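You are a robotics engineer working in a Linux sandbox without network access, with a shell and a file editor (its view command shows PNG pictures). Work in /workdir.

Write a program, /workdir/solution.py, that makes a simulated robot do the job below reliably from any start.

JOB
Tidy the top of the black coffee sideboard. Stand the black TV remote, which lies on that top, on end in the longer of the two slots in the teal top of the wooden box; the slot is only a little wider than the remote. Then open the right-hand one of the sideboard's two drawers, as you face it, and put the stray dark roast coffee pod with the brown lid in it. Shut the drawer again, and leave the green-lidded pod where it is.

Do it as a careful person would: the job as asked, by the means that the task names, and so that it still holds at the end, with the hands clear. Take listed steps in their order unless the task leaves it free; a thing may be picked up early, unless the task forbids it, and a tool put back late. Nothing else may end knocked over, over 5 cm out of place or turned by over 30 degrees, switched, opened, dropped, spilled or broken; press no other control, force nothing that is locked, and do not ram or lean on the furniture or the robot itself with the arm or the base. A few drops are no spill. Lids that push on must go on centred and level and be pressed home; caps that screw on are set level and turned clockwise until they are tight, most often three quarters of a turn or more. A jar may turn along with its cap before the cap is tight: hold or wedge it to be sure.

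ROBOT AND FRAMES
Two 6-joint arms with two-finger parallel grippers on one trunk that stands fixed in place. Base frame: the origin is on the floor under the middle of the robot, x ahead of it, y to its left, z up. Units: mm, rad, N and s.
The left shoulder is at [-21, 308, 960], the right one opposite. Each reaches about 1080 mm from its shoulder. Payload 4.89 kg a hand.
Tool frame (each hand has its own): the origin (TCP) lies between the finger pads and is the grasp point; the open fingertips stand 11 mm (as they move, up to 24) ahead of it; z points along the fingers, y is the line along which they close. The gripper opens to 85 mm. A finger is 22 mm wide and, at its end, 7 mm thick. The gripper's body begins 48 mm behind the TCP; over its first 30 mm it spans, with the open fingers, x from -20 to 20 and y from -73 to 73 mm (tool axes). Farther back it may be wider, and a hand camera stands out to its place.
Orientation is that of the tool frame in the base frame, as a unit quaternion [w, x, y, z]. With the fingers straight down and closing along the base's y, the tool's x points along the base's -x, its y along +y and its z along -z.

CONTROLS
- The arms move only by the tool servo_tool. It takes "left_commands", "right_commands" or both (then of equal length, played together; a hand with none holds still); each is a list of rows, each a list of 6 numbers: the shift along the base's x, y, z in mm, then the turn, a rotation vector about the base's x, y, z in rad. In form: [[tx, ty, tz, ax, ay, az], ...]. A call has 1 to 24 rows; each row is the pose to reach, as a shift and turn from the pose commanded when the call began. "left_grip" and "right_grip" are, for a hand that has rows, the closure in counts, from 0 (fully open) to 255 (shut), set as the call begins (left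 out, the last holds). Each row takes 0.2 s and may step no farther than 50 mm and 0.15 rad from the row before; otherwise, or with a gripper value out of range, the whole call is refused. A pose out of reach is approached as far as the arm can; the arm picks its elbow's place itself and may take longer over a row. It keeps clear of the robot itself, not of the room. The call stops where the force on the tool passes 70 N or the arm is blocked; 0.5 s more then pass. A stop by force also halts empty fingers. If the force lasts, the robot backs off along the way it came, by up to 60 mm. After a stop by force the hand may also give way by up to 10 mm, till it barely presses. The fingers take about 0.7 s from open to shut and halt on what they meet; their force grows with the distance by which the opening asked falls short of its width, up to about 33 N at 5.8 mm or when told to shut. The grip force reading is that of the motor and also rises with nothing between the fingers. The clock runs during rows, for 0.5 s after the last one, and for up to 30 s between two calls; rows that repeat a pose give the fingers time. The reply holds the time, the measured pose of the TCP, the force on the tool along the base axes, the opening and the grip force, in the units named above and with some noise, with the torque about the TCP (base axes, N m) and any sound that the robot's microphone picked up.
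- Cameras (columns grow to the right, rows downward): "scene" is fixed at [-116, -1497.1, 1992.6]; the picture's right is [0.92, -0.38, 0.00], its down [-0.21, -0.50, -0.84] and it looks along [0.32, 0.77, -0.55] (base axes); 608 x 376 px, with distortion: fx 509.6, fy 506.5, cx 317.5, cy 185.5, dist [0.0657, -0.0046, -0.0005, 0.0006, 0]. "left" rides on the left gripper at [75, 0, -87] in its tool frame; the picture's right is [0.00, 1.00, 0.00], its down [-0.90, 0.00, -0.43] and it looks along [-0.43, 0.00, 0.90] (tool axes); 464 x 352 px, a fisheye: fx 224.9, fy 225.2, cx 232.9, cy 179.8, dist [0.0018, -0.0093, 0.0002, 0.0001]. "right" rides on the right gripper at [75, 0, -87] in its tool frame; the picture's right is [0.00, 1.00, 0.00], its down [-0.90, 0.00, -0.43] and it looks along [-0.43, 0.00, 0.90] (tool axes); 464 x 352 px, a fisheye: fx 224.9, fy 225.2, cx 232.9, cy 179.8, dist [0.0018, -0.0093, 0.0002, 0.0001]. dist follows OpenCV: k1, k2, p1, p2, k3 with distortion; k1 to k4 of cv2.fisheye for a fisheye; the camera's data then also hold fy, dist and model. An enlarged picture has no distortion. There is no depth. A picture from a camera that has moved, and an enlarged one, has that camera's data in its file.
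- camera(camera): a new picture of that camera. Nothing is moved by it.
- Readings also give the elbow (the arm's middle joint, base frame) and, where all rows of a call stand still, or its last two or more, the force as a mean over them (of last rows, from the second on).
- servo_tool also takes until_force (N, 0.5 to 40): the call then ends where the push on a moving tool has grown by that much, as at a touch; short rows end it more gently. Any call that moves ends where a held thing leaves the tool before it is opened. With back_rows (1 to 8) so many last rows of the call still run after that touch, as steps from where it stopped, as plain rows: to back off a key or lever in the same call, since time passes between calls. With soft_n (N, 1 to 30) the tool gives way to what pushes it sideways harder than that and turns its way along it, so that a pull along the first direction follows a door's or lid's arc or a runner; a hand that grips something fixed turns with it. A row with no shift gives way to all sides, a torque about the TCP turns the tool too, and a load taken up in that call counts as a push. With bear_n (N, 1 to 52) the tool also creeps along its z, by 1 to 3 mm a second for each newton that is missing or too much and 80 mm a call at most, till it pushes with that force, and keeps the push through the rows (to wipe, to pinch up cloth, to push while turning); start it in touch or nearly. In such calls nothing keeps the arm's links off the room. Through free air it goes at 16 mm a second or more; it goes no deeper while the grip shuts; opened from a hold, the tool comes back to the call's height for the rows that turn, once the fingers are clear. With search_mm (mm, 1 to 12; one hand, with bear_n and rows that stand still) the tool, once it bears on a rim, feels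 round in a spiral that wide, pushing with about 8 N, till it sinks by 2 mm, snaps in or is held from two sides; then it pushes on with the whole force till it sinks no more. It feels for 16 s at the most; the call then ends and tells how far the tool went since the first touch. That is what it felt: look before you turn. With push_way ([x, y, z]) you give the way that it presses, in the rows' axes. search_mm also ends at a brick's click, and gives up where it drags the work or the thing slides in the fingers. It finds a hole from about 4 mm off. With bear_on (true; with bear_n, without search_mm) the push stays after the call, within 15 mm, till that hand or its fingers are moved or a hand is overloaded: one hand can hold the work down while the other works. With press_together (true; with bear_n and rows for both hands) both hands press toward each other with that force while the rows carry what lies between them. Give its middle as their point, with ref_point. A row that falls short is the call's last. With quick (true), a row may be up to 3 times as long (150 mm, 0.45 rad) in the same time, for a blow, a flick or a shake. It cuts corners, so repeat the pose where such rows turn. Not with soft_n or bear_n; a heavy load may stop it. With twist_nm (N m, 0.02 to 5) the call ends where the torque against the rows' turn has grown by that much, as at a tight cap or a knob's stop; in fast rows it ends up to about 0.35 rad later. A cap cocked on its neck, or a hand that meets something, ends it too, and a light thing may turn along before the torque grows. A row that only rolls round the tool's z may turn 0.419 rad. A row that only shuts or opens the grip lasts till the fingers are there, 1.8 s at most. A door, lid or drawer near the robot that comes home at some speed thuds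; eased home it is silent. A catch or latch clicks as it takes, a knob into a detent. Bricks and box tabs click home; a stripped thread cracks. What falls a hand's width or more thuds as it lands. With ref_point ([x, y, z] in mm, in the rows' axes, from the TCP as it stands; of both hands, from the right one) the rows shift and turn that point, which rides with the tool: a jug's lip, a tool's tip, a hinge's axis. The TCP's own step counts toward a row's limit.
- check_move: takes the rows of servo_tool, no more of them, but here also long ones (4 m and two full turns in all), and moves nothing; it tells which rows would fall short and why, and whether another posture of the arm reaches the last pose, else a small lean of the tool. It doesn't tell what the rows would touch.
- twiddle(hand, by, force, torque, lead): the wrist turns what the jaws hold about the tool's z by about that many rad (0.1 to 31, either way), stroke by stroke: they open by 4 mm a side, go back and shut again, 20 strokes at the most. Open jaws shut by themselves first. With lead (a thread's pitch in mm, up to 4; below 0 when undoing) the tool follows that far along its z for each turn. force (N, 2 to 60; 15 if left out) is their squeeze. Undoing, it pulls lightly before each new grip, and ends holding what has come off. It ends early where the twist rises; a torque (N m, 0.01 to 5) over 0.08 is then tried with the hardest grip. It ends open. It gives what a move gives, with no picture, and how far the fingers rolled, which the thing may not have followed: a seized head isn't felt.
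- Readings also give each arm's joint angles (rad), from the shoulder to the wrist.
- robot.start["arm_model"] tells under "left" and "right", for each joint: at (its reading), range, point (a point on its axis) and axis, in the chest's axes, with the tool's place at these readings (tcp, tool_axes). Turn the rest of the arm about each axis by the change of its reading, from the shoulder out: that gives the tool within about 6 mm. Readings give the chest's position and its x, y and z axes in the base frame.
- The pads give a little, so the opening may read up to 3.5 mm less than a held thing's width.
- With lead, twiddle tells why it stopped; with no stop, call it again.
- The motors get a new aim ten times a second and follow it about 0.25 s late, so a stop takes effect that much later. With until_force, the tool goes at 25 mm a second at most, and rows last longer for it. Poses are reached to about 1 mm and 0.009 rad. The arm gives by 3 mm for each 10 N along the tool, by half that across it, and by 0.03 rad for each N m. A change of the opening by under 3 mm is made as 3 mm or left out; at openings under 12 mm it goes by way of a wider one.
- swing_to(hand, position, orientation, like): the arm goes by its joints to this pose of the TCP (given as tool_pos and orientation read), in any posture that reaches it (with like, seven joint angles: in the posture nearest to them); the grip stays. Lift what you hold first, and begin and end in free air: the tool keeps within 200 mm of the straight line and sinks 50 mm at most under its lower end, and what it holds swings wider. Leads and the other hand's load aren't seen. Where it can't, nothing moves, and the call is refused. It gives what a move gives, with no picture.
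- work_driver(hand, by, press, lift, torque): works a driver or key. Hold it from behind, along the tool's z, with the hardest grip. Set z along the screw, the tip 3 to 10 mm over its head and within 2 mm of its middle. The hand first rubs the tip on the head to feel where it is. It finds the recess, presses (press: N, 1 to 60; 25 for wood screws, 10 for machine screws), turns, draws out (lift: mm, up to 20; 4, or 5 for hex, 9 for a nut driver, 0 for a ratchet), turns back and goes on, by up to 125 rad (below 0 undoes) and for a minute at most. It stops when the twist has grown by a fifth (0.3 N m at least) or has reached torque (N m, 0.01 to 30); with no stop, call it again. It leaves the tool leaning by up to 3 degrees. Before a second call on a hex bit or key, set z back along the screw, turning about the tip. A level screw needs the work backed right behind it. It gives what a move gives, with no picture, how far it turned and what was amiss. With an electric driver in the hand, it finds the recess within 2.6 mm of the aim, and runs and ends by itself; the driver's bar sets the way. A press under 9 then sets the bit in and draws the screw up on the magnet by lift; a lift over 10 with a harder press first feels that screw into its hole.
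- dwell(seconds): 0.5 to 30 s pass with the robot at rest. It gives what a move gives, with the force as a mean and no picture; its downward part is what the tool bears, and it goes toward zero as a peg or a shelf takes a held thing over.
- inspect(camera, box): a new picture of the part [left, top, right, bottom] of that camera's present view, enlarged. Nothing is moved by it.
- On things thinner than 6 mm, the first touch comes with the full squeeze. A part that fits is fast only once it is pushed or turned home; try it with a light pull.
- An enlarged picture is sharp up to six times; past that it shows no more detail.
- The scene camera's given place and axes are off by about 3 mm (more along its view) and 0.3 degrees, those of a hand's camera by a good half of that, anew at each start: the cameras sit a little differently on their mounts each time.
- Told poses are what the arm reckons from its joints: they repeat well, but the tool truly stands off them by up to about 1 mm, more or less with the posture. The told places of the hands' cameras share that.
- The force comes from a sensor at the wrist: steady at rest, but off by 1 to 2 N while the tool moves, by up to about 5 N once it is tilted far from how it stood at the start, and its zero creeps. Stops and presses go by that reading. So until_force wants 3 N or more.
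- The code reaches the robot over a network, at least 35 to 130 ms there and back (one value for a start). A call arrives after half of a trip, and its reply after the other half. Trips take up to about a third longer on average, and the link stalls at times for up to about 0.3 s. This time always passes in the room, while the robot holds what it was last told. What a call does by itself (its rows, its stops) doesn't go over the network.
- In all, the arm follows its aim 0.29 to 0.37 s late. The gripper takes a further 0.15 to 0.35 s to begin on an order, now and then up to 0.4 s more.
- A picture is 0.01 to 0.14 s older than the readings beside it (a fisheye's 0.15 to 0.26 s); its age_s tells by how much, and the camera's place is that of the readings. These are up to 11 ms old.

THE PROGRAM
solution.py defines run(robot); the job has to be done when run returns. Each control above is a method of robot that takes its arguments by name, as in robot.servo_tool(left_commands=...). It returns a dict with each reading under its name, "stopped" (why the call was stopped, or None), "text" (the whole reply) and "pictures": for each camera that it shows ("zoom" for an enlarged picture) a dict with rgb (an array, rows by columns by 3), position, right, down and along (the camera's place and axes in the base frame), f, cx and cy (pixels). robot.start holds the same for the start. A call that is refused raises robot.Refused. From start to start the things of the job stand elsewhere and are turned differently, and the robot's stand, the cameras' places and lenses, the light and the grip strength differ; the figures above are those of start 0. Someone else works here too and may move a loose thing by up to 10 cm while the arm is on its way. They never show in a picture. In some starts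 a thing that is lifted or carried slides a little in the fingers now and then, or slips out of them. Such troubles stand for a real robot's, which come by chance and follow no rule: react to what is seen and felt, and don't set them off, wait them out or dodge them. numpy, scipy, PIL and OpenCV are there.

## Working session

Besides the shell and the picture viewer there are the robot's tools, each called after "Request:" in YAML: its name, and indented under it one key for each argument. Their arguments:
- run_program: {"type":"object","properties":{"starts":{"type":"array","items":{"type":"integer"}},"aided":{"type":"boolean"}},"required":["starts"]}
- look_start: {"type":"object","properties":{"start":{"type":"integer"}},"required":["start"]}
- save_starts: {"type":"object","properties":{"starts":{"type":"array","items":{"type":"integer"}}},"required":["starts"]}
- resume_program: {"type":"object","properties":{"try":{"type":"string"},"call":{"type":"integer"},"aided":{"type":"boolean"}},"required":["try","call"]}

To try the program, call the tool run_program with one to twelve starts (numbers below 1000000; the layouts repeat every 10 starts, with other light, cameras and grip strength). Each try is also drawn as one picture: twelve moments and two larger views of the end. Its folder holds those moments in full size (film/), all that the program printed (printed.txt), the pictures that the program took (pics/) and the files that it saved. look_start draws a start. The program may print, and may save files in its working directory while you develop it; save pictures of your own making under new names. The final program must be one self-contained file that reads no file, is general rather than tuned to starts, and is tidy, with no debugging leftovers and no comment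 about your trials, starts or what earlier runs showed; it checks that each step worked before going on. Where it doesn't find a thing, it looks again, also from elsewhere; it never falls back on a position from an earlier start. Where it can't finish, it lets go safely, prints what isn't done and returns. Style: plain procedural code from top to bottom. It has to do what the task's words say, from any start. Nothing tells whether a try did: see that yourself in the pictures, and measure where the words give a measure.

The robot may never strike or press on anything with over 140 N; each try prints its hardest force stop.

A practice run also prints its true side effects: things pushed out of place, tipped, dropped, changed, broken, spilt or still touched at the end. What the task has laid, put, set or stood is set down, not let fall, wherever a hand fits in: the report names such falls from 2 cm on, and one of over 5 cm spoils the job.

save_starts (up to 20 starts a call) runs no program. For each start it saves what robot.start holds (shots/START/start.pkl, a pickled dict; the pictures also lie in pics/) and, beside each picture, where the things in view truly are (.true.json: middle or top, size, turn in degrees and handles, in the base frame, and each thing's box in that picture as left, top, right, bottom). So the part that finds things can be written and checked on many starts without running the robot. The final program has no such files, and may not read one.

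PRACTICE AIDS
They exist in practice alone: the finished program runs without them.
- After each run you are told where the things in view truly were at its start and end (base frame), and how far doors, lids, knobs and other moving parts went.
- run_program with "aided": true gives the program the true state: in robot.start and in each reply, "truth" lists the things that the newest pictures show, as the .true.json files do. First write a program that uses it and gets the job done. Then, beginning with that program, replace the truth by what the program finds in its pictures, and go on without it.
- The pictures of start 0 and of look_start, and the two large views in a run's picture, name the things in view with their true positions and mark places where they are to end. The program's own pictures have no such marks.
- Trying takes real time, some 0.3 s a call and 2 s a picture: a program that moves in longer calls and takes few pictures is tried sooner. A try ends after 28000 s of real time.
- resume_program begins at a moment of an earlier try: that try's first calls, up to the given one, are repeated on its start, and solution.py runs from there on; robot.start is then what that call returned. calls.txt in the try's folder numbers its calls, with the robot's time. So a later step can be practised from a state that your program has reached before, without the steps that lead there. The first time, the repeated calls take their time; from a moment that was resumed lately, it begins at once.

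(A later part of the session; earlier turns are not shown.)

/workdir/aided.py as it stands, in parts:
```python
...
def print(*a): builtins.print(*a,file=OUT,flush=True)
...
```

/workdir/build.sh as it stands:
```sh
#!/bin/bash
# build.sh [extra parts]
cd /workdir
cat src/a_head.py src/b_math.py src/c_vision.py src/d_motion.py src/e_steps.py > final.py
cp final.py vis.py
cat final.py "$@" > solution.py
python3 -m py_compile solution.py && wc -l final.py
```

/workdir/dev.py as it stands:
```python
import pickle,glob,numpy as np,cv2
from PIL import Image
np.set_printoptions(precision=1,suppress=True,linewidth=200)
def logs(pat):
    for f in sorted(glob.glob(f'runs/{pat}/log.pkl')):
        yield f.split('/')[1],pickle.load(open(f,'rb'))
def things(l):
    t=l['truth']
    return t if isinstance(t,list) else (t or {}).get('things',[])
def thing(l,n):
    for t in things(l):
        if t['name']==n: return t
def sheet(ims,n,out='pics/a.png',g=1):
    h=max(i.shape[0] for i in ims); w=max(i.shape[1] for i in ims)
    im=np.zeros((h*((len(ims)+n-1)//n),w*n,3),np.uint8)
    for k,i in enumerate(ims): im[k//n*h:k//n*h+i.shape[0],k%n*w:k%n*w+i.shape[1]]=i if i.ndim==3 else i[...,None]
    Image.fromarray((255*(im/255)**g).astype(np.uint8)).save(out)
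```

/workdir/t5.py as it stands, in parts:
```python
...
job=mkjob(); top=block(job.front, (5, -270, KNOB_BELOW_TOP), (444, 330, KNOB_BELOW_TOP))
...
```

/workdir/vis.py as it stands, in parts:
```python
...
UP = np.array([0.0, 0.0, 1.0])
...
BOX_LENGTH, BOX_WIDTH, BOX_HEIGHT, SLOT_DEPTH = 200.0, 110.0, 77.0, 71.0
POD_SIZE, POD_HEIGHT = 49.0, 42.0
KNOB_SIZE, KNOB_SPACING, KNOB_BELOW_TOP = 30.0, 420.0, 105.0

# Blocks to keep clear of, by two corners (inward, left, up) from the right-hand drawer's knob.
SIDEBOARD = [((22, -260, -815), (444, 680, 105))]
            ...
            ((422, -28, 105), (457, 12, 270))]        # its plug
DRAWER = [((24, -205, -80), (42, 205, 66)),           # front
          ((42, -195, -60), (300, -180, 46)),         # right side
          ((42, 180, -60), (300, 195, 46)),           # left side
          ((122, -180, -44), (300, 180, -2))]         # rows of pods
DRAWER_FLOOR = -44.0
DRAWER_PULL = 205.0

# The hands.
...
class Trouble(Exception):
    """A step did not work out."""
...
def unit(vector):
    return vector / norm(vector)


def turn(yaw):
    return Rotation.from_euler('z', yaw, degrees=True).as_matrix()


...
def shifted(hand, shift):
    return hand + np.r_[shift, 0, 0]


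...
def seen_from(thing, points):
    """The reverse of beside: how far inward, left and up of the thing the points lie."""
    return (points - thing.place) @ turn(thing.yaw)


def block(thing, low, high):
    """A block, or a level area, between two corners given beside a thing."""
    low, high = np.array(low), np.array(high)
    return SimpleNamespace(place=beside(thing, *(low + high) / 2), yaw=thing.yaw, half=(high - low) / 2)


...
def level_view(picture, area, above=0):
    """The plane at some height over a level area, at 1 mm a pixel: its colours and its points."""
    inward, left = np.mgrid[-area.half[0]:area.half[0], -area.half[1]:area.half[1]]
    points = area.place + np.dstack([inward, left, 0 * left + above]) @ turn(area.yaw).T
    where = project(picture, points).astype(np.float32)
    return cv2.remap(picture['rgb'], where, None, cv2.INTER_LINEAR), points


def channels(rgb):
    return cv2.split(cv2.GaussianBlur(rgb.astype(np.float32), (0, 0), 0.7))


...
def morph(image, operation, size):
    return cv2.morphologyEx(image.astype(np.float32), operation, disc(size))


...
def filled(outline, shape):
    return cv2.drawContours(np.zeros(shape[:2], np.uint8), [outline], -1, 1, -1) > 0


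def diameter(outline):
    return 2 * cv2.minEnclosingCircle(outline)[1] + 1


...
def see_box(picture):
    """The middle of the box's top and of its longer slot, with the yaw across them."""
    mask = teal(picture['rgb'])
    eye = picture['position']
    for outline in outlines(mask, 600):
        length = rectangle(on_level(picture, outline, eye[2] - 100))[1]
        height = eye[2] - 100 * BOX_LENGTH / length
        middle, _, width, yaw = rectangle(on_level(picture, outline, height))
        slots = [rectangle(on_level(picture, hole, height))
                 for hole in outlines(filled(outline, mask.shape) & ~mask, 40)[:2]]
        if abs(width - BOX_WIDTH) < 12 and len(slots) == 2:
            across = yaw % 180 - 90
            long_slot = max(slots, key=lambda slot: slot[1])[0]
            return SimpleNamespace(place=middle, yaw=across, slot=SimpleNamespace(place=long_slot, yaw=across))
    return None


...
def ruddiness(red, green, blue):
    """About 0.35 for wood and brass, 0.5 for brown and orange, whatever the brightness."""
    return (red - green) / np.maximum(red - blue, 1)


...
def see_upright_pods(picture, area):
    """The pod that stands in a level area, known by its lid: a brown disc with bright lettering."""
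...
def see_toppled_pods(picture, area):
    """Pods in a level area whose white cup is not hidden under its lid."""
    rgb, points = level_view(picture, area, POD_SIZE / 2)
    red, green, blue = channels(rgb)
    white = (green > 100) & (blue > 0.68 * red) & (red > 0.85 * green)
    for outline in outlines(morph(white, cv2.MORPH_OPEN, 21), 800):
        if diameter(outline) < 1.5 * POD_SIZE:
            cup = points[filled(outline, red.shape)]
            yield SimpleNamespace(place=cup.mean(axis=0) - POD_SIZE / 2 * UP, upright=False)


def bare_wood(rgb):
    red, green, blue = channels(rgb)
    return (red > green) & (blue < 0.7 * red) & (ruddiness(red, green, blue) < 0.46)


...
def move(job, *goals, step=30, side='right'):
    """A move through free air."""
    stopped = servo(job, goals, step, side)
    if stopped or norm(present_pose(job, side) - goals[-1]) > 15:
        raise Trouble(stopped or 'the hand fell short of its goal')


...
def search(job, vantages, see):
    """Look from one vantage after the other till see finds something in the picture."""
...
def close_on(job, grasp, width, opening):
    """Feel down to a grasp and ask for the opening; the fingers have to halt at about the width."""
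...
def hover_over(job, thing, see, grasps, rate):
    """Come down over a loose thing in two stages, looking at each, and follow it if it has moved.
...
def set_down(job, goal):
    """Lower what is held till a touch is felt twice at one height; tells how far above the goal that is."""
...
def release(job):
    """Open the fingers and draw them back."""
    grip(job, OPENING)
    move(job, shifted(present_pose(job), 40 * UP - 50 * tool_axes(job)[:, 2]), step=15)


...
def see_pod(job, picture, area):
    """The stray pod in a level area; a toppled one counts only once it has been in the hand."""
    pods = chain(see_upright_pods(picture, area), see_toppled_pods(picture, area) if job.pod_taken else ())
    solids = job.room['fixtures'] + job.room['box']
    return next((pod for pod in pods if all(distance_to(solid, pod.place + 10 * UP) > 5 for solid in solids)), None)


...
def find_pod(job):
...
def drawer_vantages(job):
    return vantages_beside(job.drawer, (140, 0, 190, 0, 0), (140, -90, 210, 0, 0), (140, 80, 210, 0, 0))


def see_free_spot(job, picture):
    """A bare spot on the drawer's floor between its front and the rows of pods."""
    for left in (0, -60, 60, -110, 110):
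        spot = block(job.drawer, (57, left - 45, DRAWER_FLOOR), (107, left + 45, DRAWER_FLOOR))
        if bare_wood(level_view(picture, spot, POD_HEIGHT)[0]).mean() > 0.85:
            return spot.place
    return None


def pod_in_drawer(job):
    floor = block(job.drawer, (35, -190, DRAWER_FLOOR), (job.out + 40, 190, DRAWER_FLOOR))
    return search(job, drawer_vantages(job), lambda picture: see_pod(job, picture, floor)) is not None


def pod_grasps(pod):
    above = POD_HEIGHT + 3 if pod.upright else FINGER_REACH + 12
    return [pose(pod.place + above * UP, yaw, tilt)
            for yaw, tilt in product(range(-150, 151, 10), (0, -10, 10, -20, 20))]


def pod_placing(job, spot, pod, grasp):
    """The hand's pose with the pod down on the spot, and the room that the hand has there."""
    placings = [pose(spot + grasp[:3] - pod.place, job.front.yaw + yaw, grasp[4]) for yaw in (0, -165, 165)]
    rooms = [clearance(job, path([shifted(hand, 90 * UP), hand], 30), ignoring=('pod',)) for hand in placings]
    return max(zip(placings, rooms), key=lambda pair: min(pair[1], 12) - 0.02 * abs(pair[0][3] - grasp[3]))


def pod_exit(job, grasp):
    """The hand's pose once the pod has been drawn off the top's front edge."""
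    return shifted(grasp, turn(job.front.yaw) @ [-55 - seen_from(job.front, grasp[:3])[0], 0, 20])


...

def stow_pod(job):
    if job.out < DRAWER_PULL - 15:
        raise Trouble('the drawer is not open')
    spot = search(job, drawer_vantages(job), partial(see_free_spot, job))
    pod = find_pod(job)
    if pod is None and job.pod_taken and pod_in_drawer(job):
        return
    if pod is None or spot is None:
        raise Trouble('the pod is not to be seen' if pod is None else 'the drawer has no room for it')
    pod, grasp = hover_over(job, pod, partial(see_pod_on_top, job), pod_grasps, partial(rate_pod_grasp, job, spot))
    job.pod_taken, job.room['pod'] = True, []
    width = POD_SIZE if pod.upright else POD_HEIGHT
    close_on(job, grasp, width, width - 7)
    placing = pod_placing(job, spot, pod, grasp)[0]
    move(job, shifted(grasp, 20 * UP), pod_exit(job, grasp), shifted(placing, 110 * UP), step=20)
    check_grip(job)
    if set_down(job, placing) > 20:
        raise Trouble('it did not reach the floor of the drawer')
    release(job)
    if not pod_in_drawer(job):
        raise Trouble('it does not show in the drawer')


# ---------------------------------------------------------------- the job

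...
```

```bash
cd /workdir && python3 - <<'E'
from dev import *
for n,L in logs('008_start2'):
    for i,l in enumerate(L): print(i,l['tag'])
    import json
    seen=set()
    for l in L:
        for t in things(l):
            if t['name'] not in seen:
                seen.add(t['name']); print(json.dumps(t)[:420])
E
```

```text
0 search<find_box<g
1 search<find_box<g
2 search<survey<logged
3 search<find_knob<g
4 search<find_pod<g
5 search<pick_remote<stand_remote
6 hover_over<g<pick_remote
7 hover_over<g<pick_remote
8 hover_over<g<pick_remote
9 measure_hold<g<pick_remote
10 measure_hold<g<pick_remote
11 measure_hold<g<lower_into_slot
12 remote_stands<g<stand_remote
13 remote_stands<g<stand_remote
14 search<find_knob<g
15 search<find_knob<g
16 search<stow_pod<logged
17 search<find_pod<g
18 hover_over<g<stow_pod
19 hover_over<g<stow_pod
20 search<pod_in_drawer<g
21 search<find_knob<g
22 search<find_knob<g
{"name": "tv remote", "centre": [848.0, -202.0, 928.0], "size": [46.0, 170.0, 17.0], "yaw": 109.0, "tilt": 0, "foot_top_z": [920.0, 937.0]}
{"name": "coffee pod drawer", "centre": [645.0, -120.0, 802.0], "handles": [[483.0, -120.0, 815.0]], "moves": "slides", "axis": [-1.0, 0.0, 0.0], "now": 0.0, "shut_open": [0.0, 288.0]}
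{"name": "dark roast coffee pod", "centre": [547.0, -162.0, 941.0], "size": [49.0, 47.0, 42.0], "yaw": 154.0, "tilt": 0, "foot_top_z": [920.0, 962.0]}
{"name": "cup size dial", "centre": [575.0, -72.0, 1137.0], "handles": [[571.0, -72.0, 1137.0]], "moves": "turns", "axis": [1.0, 0.0, 0.0], "pivot": [590.0, -72.0, 1137.0], "now": 0.0, "shut_open": [0.0, 100.0]}
{"name": "brew button", "centre": [588.0, 15.0, 1114.0], "handles": [[586.0, 15.0, 1114.0]], "moves": "slides", "axis": [1.0, 0.0, 0.0], "now": -0.0, "shut_open": [0.0, 2.0]}
{"name": "shape sorter", "centre": [630.0, -310.0, 958.0], "size": [200.0, 110.0, 77.0], "yaw": 90.0, "tilt": 0, "foot_top_z": [920.0, 997.0]}
{"name": "frother button", "centre": [570.0, 310.0, 941.0], "handles": [[568.0, 310.0, 941.0]], "moves": "slides", "axis": [1.0, 0.0, 0.0], "now": -0.0, "shut_open": [0.0, 2.0]}
{"name": "brewer lid", "centre": [683.0, -30.0, 1200.0], "handles": [[560.0, -30.0, 1202.0]], "moves": "turns", "axis": [0.0, 1.0, 0.0], "pivot": [785.0, -30.0, 1189.0], "now": -0.0, "shut_open": [0.0, 80.0]}
{"name": "milk frother base", "centre": [630.0, 310.0, 943.0], "size": [116.0, 116.0, 45.0], "yaw": -90.0, "tilt": 0, "foot_top_z": [920.0, 965.0]}
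{"name": "brewer water tank", "centre": [765.0, 115.0, 1042.0], "size": [104.0, 102.0, 200.0], "yaw": -90.0, "tilt": 0, "foot_top_z": [942.0, 1142.0]}
{"name": "decaf coffee pod", "centre": [570.0, 470.0, 941.0], "size": [49.0, 47.0, 42.0], "yaw": -90.0, "tilt": 0, "foot_top_z": [920.0, 962.0]}
{"name": "pod coffee brewer", "centre": [710.0, 32.0, 1050.0], "size": [285.0, 270.0, 260.0], "yaw": -90.0, "tilt": 0, "foot_top_z": [920.0, 1180.0]}
{"name": "remote power button", "centre": [796.0, -220.0, 938.0], "handles": [[796.0, -220.0, 940.0]], "moves": "slides", "axis": [0.0, 0.0, -1.0], "now": -0.0, "shut_open": [0.0, 2.0]}
{"name": "long sorter hole", "top": [630.0, -261.0, 926.0], "size": [68.0, 38.0], "yaw": 90.0}
{"name": "volume up button", "centre": [834.0, -207.0, 938.0], "handles": [[834.0, -207.0, 940.0]], "moves": "slides", "axis": [0.0, 0.0, -1.0], "now": -0.0, "shut_open": [0.0, 2.0]}
{"name": "volume down button", "centre": [862.0, -197.0, 938.0], "handles": [[862.0, -197.0, 940.0]], "moves": "slides", "axis": [0.0, 0.0, -1.0], "now": -0.0, "shut_open": [0.0, 2.0]}
{"name": "pod coffee brewer plug", "centre": [928.0, -130.0, 1060.0], "size": [36.0, 40.0, 43.0], "yaw": -90.0, "tilt": 90, "foot_top_z": [1040.0, 1080.0]}
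{"name": "pod coffee brewer cord", "centre": [897.0, -115.0, 954.0], "corners": [[845.0, -70.0, 932.0], [845.0, -70.0, 932.0], [912.0, -139.0, 954.0], [918.0, -128.0, 1024.0]], "top_z": 1030.0}
{"name": "mild coffee pod", "centre": [758.0, -112.0, 792.0], "size": [49.0, 47.0, 42.0], "yaw": -92.0, "tilt": 0, "foot_top_z": [771.0, 813.0]}
{"name": "hazelnut coffee pod", "centre": [759.0, 21.0, 792.0], "size": [49.0, 47.0, 42.0], "yaw": -95.0, "tilt": 0, "foot_top_z": [771.0, 813.0]}
{"name": "pumpkin dish towel", "centre": [771.0, -417.0, 755.0], "corners": [[885.0, -400.0, 814.0], [655.0, -409.0, 783.0], [657.0, -421.0, 791.0], [890.0, -425.0, 836.0]], "top_z": 884.0, "own_corners": [[661.0, -419.0, 578.0], [883.0, -422.0, 585.0], [880.0, -402.0, 697.0], [656.0, -412.0, 704.0]], "lies_open": 0.06}
{"name": "coffee pod drawer inside", "top": [502.0, -120.0, 771.0], "size": [334.0, 334.0], "yaw": -90.0}
```

```bash
cd /workdir && grep -n -B14 -A6 -m1 "did not reach" runs/008_start4/out.txt | cut -c1-230; python3 - <<'E'
from dev import *
from vis import *
ims=[]
for n,L in logs('008_start[1246]'):
    l=[l for l in L if l['tag'].startswith('search<stow_pod')][0]
    d=thing(l,'coffee pod drawer'); ins=thing(l,'coffee pod drawer inside')
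    print(n,d['now'],d['handles'],ins and ins['top'],[ (t['name'][:6],t['centre']) for t in things(l) if 'coffee pod' in t['name'] and 'centre' in t and t['centre'][2]<800 and t['name']!='coffee pod drawer'])
    dr=SimpleNamespace(place=np.array(d['handles'][0]),yaw=0)
    for h in (42,):
        rgb,p=level_view(l['pic'],block(dr,(0,-210,-44),(220,210,-44)),h)
        rgb=rgb.copy()
        for i in (46,100,122): rgb[i,::4]=(255,0,0)
        ims.append(rgb[::-1,::-1])
sheet(ims,2,g=0.8)
E
```

```text
44-STEP put the pod in the drawer
45-102 look15 search<stow_pod<logged [416, -120, 1007, 0, 0] R[627, -263, 1012]/-90/90 P[565, -161, 941]/59/0 D201
46-105 look16 search<find_pod<g [507, -191, 1128, 0, 0] R[627, -263, 1012]/-90/90 P[565, -161, 941]/59/0 D201
47-      find_pod ([563.2, -160.9, 922.6], True)
48-      grip (70.0, 70.3, 0.0)
49-110 look17 hover_over<g<stow_pod [563, -161, 1058, 80, 10] R[627, -263, 1012]/-90/90 P[565, -161, 941]/59/0 D201
50-115 look18 hover_over<g<stow_pod [565, -162, 997, 80, 10] R[627, -263, 1012]/-90/90 P[565, -161, 941]/59/0 D201
51-      hover_over ([565.7, -163.8, 922.6], [565.7, -163.8, 967.6, 80.0, 10.0], 'clear', 12.0)
52-118   servo close_on {'until_force': 8} off [0.0, 0.2, 0.9, -0.0, -0.1] F [-0.1, 0.2, 0.5] w 70.3  []
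53-      grip (42.0, 48.3, 37.4)
54-128   servo set_down {'until_force': 6} off [1.9, -0.2, 40.3, 0.1, 0.1] F [2.2, -0.5, 0.8] w 48.3 stopped in row 11 (right hand): the forc []
55-129   servo set_down {'until_force': 4} off [1.7, -0.2, 68.5, 0.1, -0.0] F [4.1, -0.3, 0.7] w 48.3 stopped in row 4 (right hand): the force []
56-131   servo set_down {'until_force': 4} off [1.7, -0.1, 68.4, -0.0, -0.4] F [4.9, -0.2, 0.5] w 48.3 stopped in row 4 (right hand): the force []
57-      set_down 53.4
58:TROUBLE Trouble('it did not reach the floor of the drawer')
59-134   servo let_go_safely {'until_force': 5} off [0.5, -0.3, 208.6, -0.0, 0.0] F [3.0, 0.0, 0.2] w 48.3 stopped in row 5 (right hand): the force []
60-      grip (70.0, 70.3, 0.0)
61-STEP put the pod in the drawer
62-145 look19 search<stow_pod<logged [416, -120, 1008, 0, 0] R[627, -263, 1012]/-90/90 P[383, -82, 790]/-160/80 D201
63-148 look20 search<find_pod<g [507, -191, 1127, 0, 0] R[627, -263, 1012]/-90/90 P[383, -82, 790]/-160/80 D201
64-      find_pod ([896.2, -332.3, 922.6], False)
008_start1 201.6 [[281.0, -120.0, 815.0]] [502.0, -120.0, 771.0] [('decaf ', [427.0, -120.0, 792.0]), ('decaf ', [428.0, -189.0, 792.0]), ('decaf ', [429.0, -48.0, 792.0]), ('hazeln', [493.0, -119.0, 792.0]), ('hazeln', [493.0, -192.0, 792.0]), ('hazeln', [492.0, -47.0, 792.0]), ('decaf ', [429.0, -259.0, 792.0])]
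008_start2 201.6 [[281.0, -120.0, 815.0]] [502.0, -120.0, 771.0] [('decaf ', [427.0, -120.0, 792.0]), ('decaf ', [428.0, -189.0, 792.0]), ('decaf ', [429.0, -48.0, 792.0]), ('hazeln', [493.0, -119.0, 792.0]), ('hazeln', [493.0, -192.0, 792.0]), ('hazeln', [492.0, -47.0, 792.0]), ('mild c', [556.0, -112.0, 792.0]), ('decaf ', [429.0, -259.0, 792.0])]
008_start4 201.2 [[281.0, -120.0, 815.0]] [503.0, -120.0, 771.0] [('decaf ', [428.0, -120.0, 792.0]), ('decaf ', [428.0, -189.0, 792.0]), ('decaf ', [429.0, -48.0, 792.0]), ('hazeln', [493.0, -119.0, 792.0]), ('hazeln', [494.0, -192.0, 792.0]), ('hazeln', [492.0, -47.0, 792.0]), ('decaf ', [430.0, -259.0, 792.0])]
008_start6 199.7 [[283.0, -120.0, 815.0]] [504.0, -120.0, 771.0] [('decaf ', [429.0, -120.0, 792.0]), ('decaf ', [430.0, -189.0, 792.0]), ('decaf ', [431.0, -48.0, 792.0]), ('hazeln', [495.0, -119.0, 792.0]), ('hazeln', [495.0, -192.0, 792.0]), ('hazeln', [494.0, -47.0, 792.0]), ('mild c', [558.0, -112.0, 792.0])]
```

View /workdir/pics/a.png

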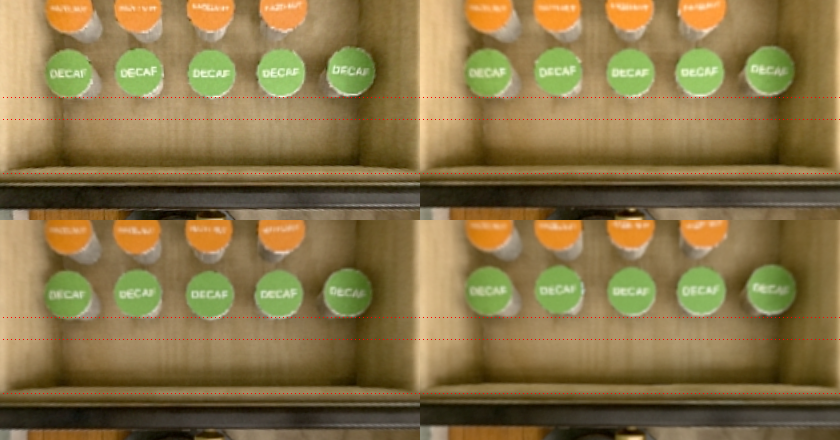

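```bash
cd /workdir && python3 - <<'E'
import re
def sub(f,a,b):
    t=open(f).read(); assert t.count(a)==1,(f,a,t.count(a)); open(f,'w').write(t.replace(a,b))
sub('src/a_head.py',"""DRAWER = [((24, -205, -80), (42, 205, 66)),           # front
          ((42, -195, -60), (300, -180, 46)),         # right side
          ((42, 180, -60), (300, 195, 46)),           # left side
          ((122, -180, -44), (300, 180, -2))]         # rows of pods
DRAWER_FLOOR = -44.0
""","""DRAWER = [((24, -205, -80), (42, 205, 66)),           # front
          ((42, -180, -60), (52, 180, 46)),           # front wall
          ((42, -195, -60), (300, -167, 46)),         # right side
          ((42, 167, -60), (300, 195, 46)),           # left side
          ((122, -180, -44), (300, 180, -2))]         # rows of pods
DRAWER_FLOOR = ((52, -167, -44), (240, 167, -44))     # as far as it shows when open
""")
sub('src/a_head.py',"""KNOB_SIZE, KNOB_SPACING, KNOB_BELOW_TOP = 30.0, 420.0, 105.0
""","""KNOB_SIZE, KNOB_SPACING, KNOB_BELOW_TOP = 30.0, 420.0, 105.0
COLOUR_BLEED = 1.2  # how far a colour spreads past an edge in a close picture
""")
sub('src/c_vision.py',"height = eye[2] - 100 * BOX_LENGTH / length","height = eye[2] - 100 * (BOX_LENGTH + 2 * COLOUR_BLEED) / length")
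sub('src/c_vision.py','''    """Pods in a level area whose white cup is not hidden under its lid."""''','''    """Pods in a level area whose white cup shows although it is seen from steeply above."""''')
sub('src/c_vision.py','''        if diameter(outline) < 1.5 * POD_SIZE:
            cup = points[filled(outline, red.shape)]
            yield SimpleNamespace(place=cup.mean(axis=0) - POD_SIZE / 2 * UP, upright=False)


def bare_wood(rgb):
    red, green, blue = channels(rgb)
    return (red > green) & (blue < 0.7 * red) & (ruddiness(red, green, blue) < 0.46)
''','''        middle = points[filled(outline, red.shape)].mean(axis=0)
        if diameter(outline) < 1.5 * POD_SIZE and unit(picture['position'] - middle)[2] > 0.8:
            yield SimpleNamespace(place=middle - POD_SIZE / 2 * UP, upright=False)


def see_free_spot(picture, floor):
    """The spot on a wooden floor that leaves the most room round a pod, if that is enough."""
    rgb, points = level_view(picture, floor, POD_HEIGHT)
    red, green, blue = channels(rgb)
    wood = (red > green) & (blue < 0.7 * red) & (ruddiness(red, green, blue) < 0.46)
    free = np.pad(morph(wood, cv2.MORPH_CLOSE, 5), 1).astype(np.uint8)
    room = cv2.distanceTransform(free, cv2.DIST_L2, 5)[1:-1, 1:-1] - POD_SIZE / 2
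    inward, left, _ = np.moveaxis(seen_from(floor, points), -1, 0)
    best = np.unravel_index(np.argmax(room - 0.06 * np.abs(left) - 0.1 * inward), room.shape)
    return points[best] - POD_HEIGHT * UP if room[best] > 4 else None
''')
t=open('src/e_steps.py').read()
a=t.index('def see_free_spot'); b=t.index('def pod_grasps')
t=t[:a]+'''def pod_in_drawer(job):
    floor = block(job.drawer, *DRAWER_FLOOR)
    floor.half += (15, 15, 0)
    return search(job, drawer_vantages(job), lambda picture: see_pod(job, picture, floor)) is not None


'''+t[b:]
t=t.replace("for yaw in (0, -165, 165)]","for yaw in (0, 165)]")
a=t.index('def stow_pod'); b=t.index('# ---------------------------------------------------------------- the job')
t=t[:a]+'''def lower_into_drawer(job, placing):
    """Feel the pod down to the drawer's floor, shifting it if it meets something; tells whether it got there."""
    for inward in (0, 8, -8, 16):
        seat = shifted(placing, inward * turn(job.front.yaw)[:, 0])
        move(job, shifted(seat, 110 * UP), step=20)
        if set_down(job, seat) < 18:
            return True
        move(job, shifted(seat, 110 * UP), step=10)
    return False


def stow_pod(job):
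    if job.out < DRAWER_PULL - 15:
        raise Trouble('the drawer is not open')
    if job.pod_taken and pod_in_drawer(job):
        return
    spot = search(job, drawer_vantages(job), partial(see_free_spot, floor=block(job.drawer, *DRAWER_FLOOR)))
    pod = find_pod(job)
    if pod is None or spot is None:
        raise Trouble('the pod is not to be seen' if pod is None else 'the drawer has no room for it')
    pod, grasp = hover_over(job, pod, partial(see_pod_on_top, job), pod_grasps, partial(rate_pod_grasp, job, spot))
    job.pod_taken, job.room['pod'] = True, []
    width = POD_SIZE if pod.upright else POD_HEIGHT
    close_on(job, grasp, width, width - 7)
    leaving = [shifted(grasp, 20 * UP), pod_exit(job, grasp)]
    move(job, *leaving, step=20)
    if not lower_into_drawer(job, pod_placing(job, spot, pod, grasp)[0]):
        move(job, *leaving[::-1], step=20)
        set_down(job, grasp)
        release(job)
        raise Trouble('it would not go down to the floor of the drawer')
    release(job)
    if not pod_in_drawer(job):
        raise Trouble('it does not show in the drawer')


'''+t[b:]
open('src/e_steps.py','w').write(t)
E
./build.sh src/z_dev.py && cat > t7.py <<'E'
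from dev import *
from vis import *
import sys
for n,L in logs(sys.argv[1]):
    for i,l in enumerate(L):
        d=thing(l,'coffee pod drawer')
        if not d or d['now']<150: continue
        if not (l['tag'].startswith('search<stow_pod') or 'pod_in' in l['tag']): continue
        dr=SimpleNamespace(place=np.array(d['handles'][0]),yaw=0)
        fl=block(dr,*DRAWER_FLOOR); s=see_free_spot(l['pic'],fl)
        fl.half+=(15,15,0)
        p=thing(l,'dark roast coffee pod')
        print(n,i,l['tag'][7:12],'spot',None if s is None else seen_from(dr,s)[:2],'up',[seen_from(dr,q.place)[:2] for q in see_upright_pods(l['pic'],fl)],'top',[seen_from(dr,q.place)[:2] for q in see_toppled_pods(l['pic'],fl)], p and (seen_from(dr,np.array(p['centre'])),p['tilt']))
        if i>22: break
E
python3 t7.py '00[78]*'
```

```text
865 final.py
007_start0 35 stow_ spot [91. 32.] up [] top [] (array([255., -39., 126.]), 0)
007_start8 15 stow_ spot [91. 32.] up [] top [] (array([297., -30., 126.]), 0)
007_start8 19 pod_i spot [  91. -104.] up [array([78.4, -1.6])] top [] (array([ 77.,  -2., -23.]), 0)
007_start9 26 stow_ spot [ 91. -35.] up [] top [] (array([251., -39., 126.]), 0)
008_start0 21 stow_ spot [91. 31.] up [] top [] (array([254., -39., 126.]), 0)
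008_start0 25 pod_i spot [  91. -104.] up [array([77.6, -1. ])] top [] (array([ 77.,   0., -23.]), 0)
008_start1 15 stow_ spot [91. 31.] up [] top [] (array([269., -37., 126.]), 0)
008_start1 19 pod_i spot [  90. -102.] up [array([75.4, -2.3])] top [] (array([ 73.,   0., -21.]), 9)
008_start2 16 stow_ spot [91. 31.] up [] top [] (array([266., -42., 126.]), 0)
008_start2 20 pod_i spot [  92. -106.] up [array([77.1, -0.9])] top [] (array([ 76.,   0., -23.]), 0)
008_start3 15 stow_ spot [ 91. -36.] up [] top [] (array([267., -80., 126.]), 0)
008_start3 19 pod_i spot [  91. -103.] up [array([81.5, -1. ])] top [] (array([ 80.,  -1., -23.]), 0)
008_start4 15 stow_ spot [90. 32.] up [] top [] (array([284., -41., 126.]), 0)
008_start4 19 stow_ spot [ 91. -33.] up [] top [array([100.3,  36.5])] (array([102.,  38., -25.]), 80)
008_start4 21 stow_ spot [ 91. -32.] up [] top [array([100.8,  36.4])] (array([102.,  38., -25.]), 80)
008_start4 23 stow_ spot [ 91. -31.] up [] top [array([100.5,  36.5])] (array([102.,  38., -25.]), 80)
008_start5 15 stow_ spot [92. 29.] up [] top [] (array([267., -80., 126.]), 0)
008_start5 19 stow_ spot [90. 44.] up [array([ 98.9, -15.7])] top [] (array([ 96., -13., -23.]), 0)
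008_start5 25 stow_ spot [89. 44.] up [array([ 98.3, -15.8])] top [] (array([ 96., -13., -23.]), 0)
008_start6 15 stow_ spot [92. 31.] up [] top [] (array([289., -45., 126.]), 0)
008_start6 19 pod_i spot [89. 57.] up [array([80.6, -1.7])] top [] (array([ 78.,  -1., -23.]), 0)
008_start7 15 stow_ spot [90. 32.] up [] top [] (array([241., -53., 126.]), 0)
008_start7 19 pod_i spot [  90. -105.] up [array([76.4, -3.4])] top [] (array([ 79.,  -2., -23.]), 0)
```

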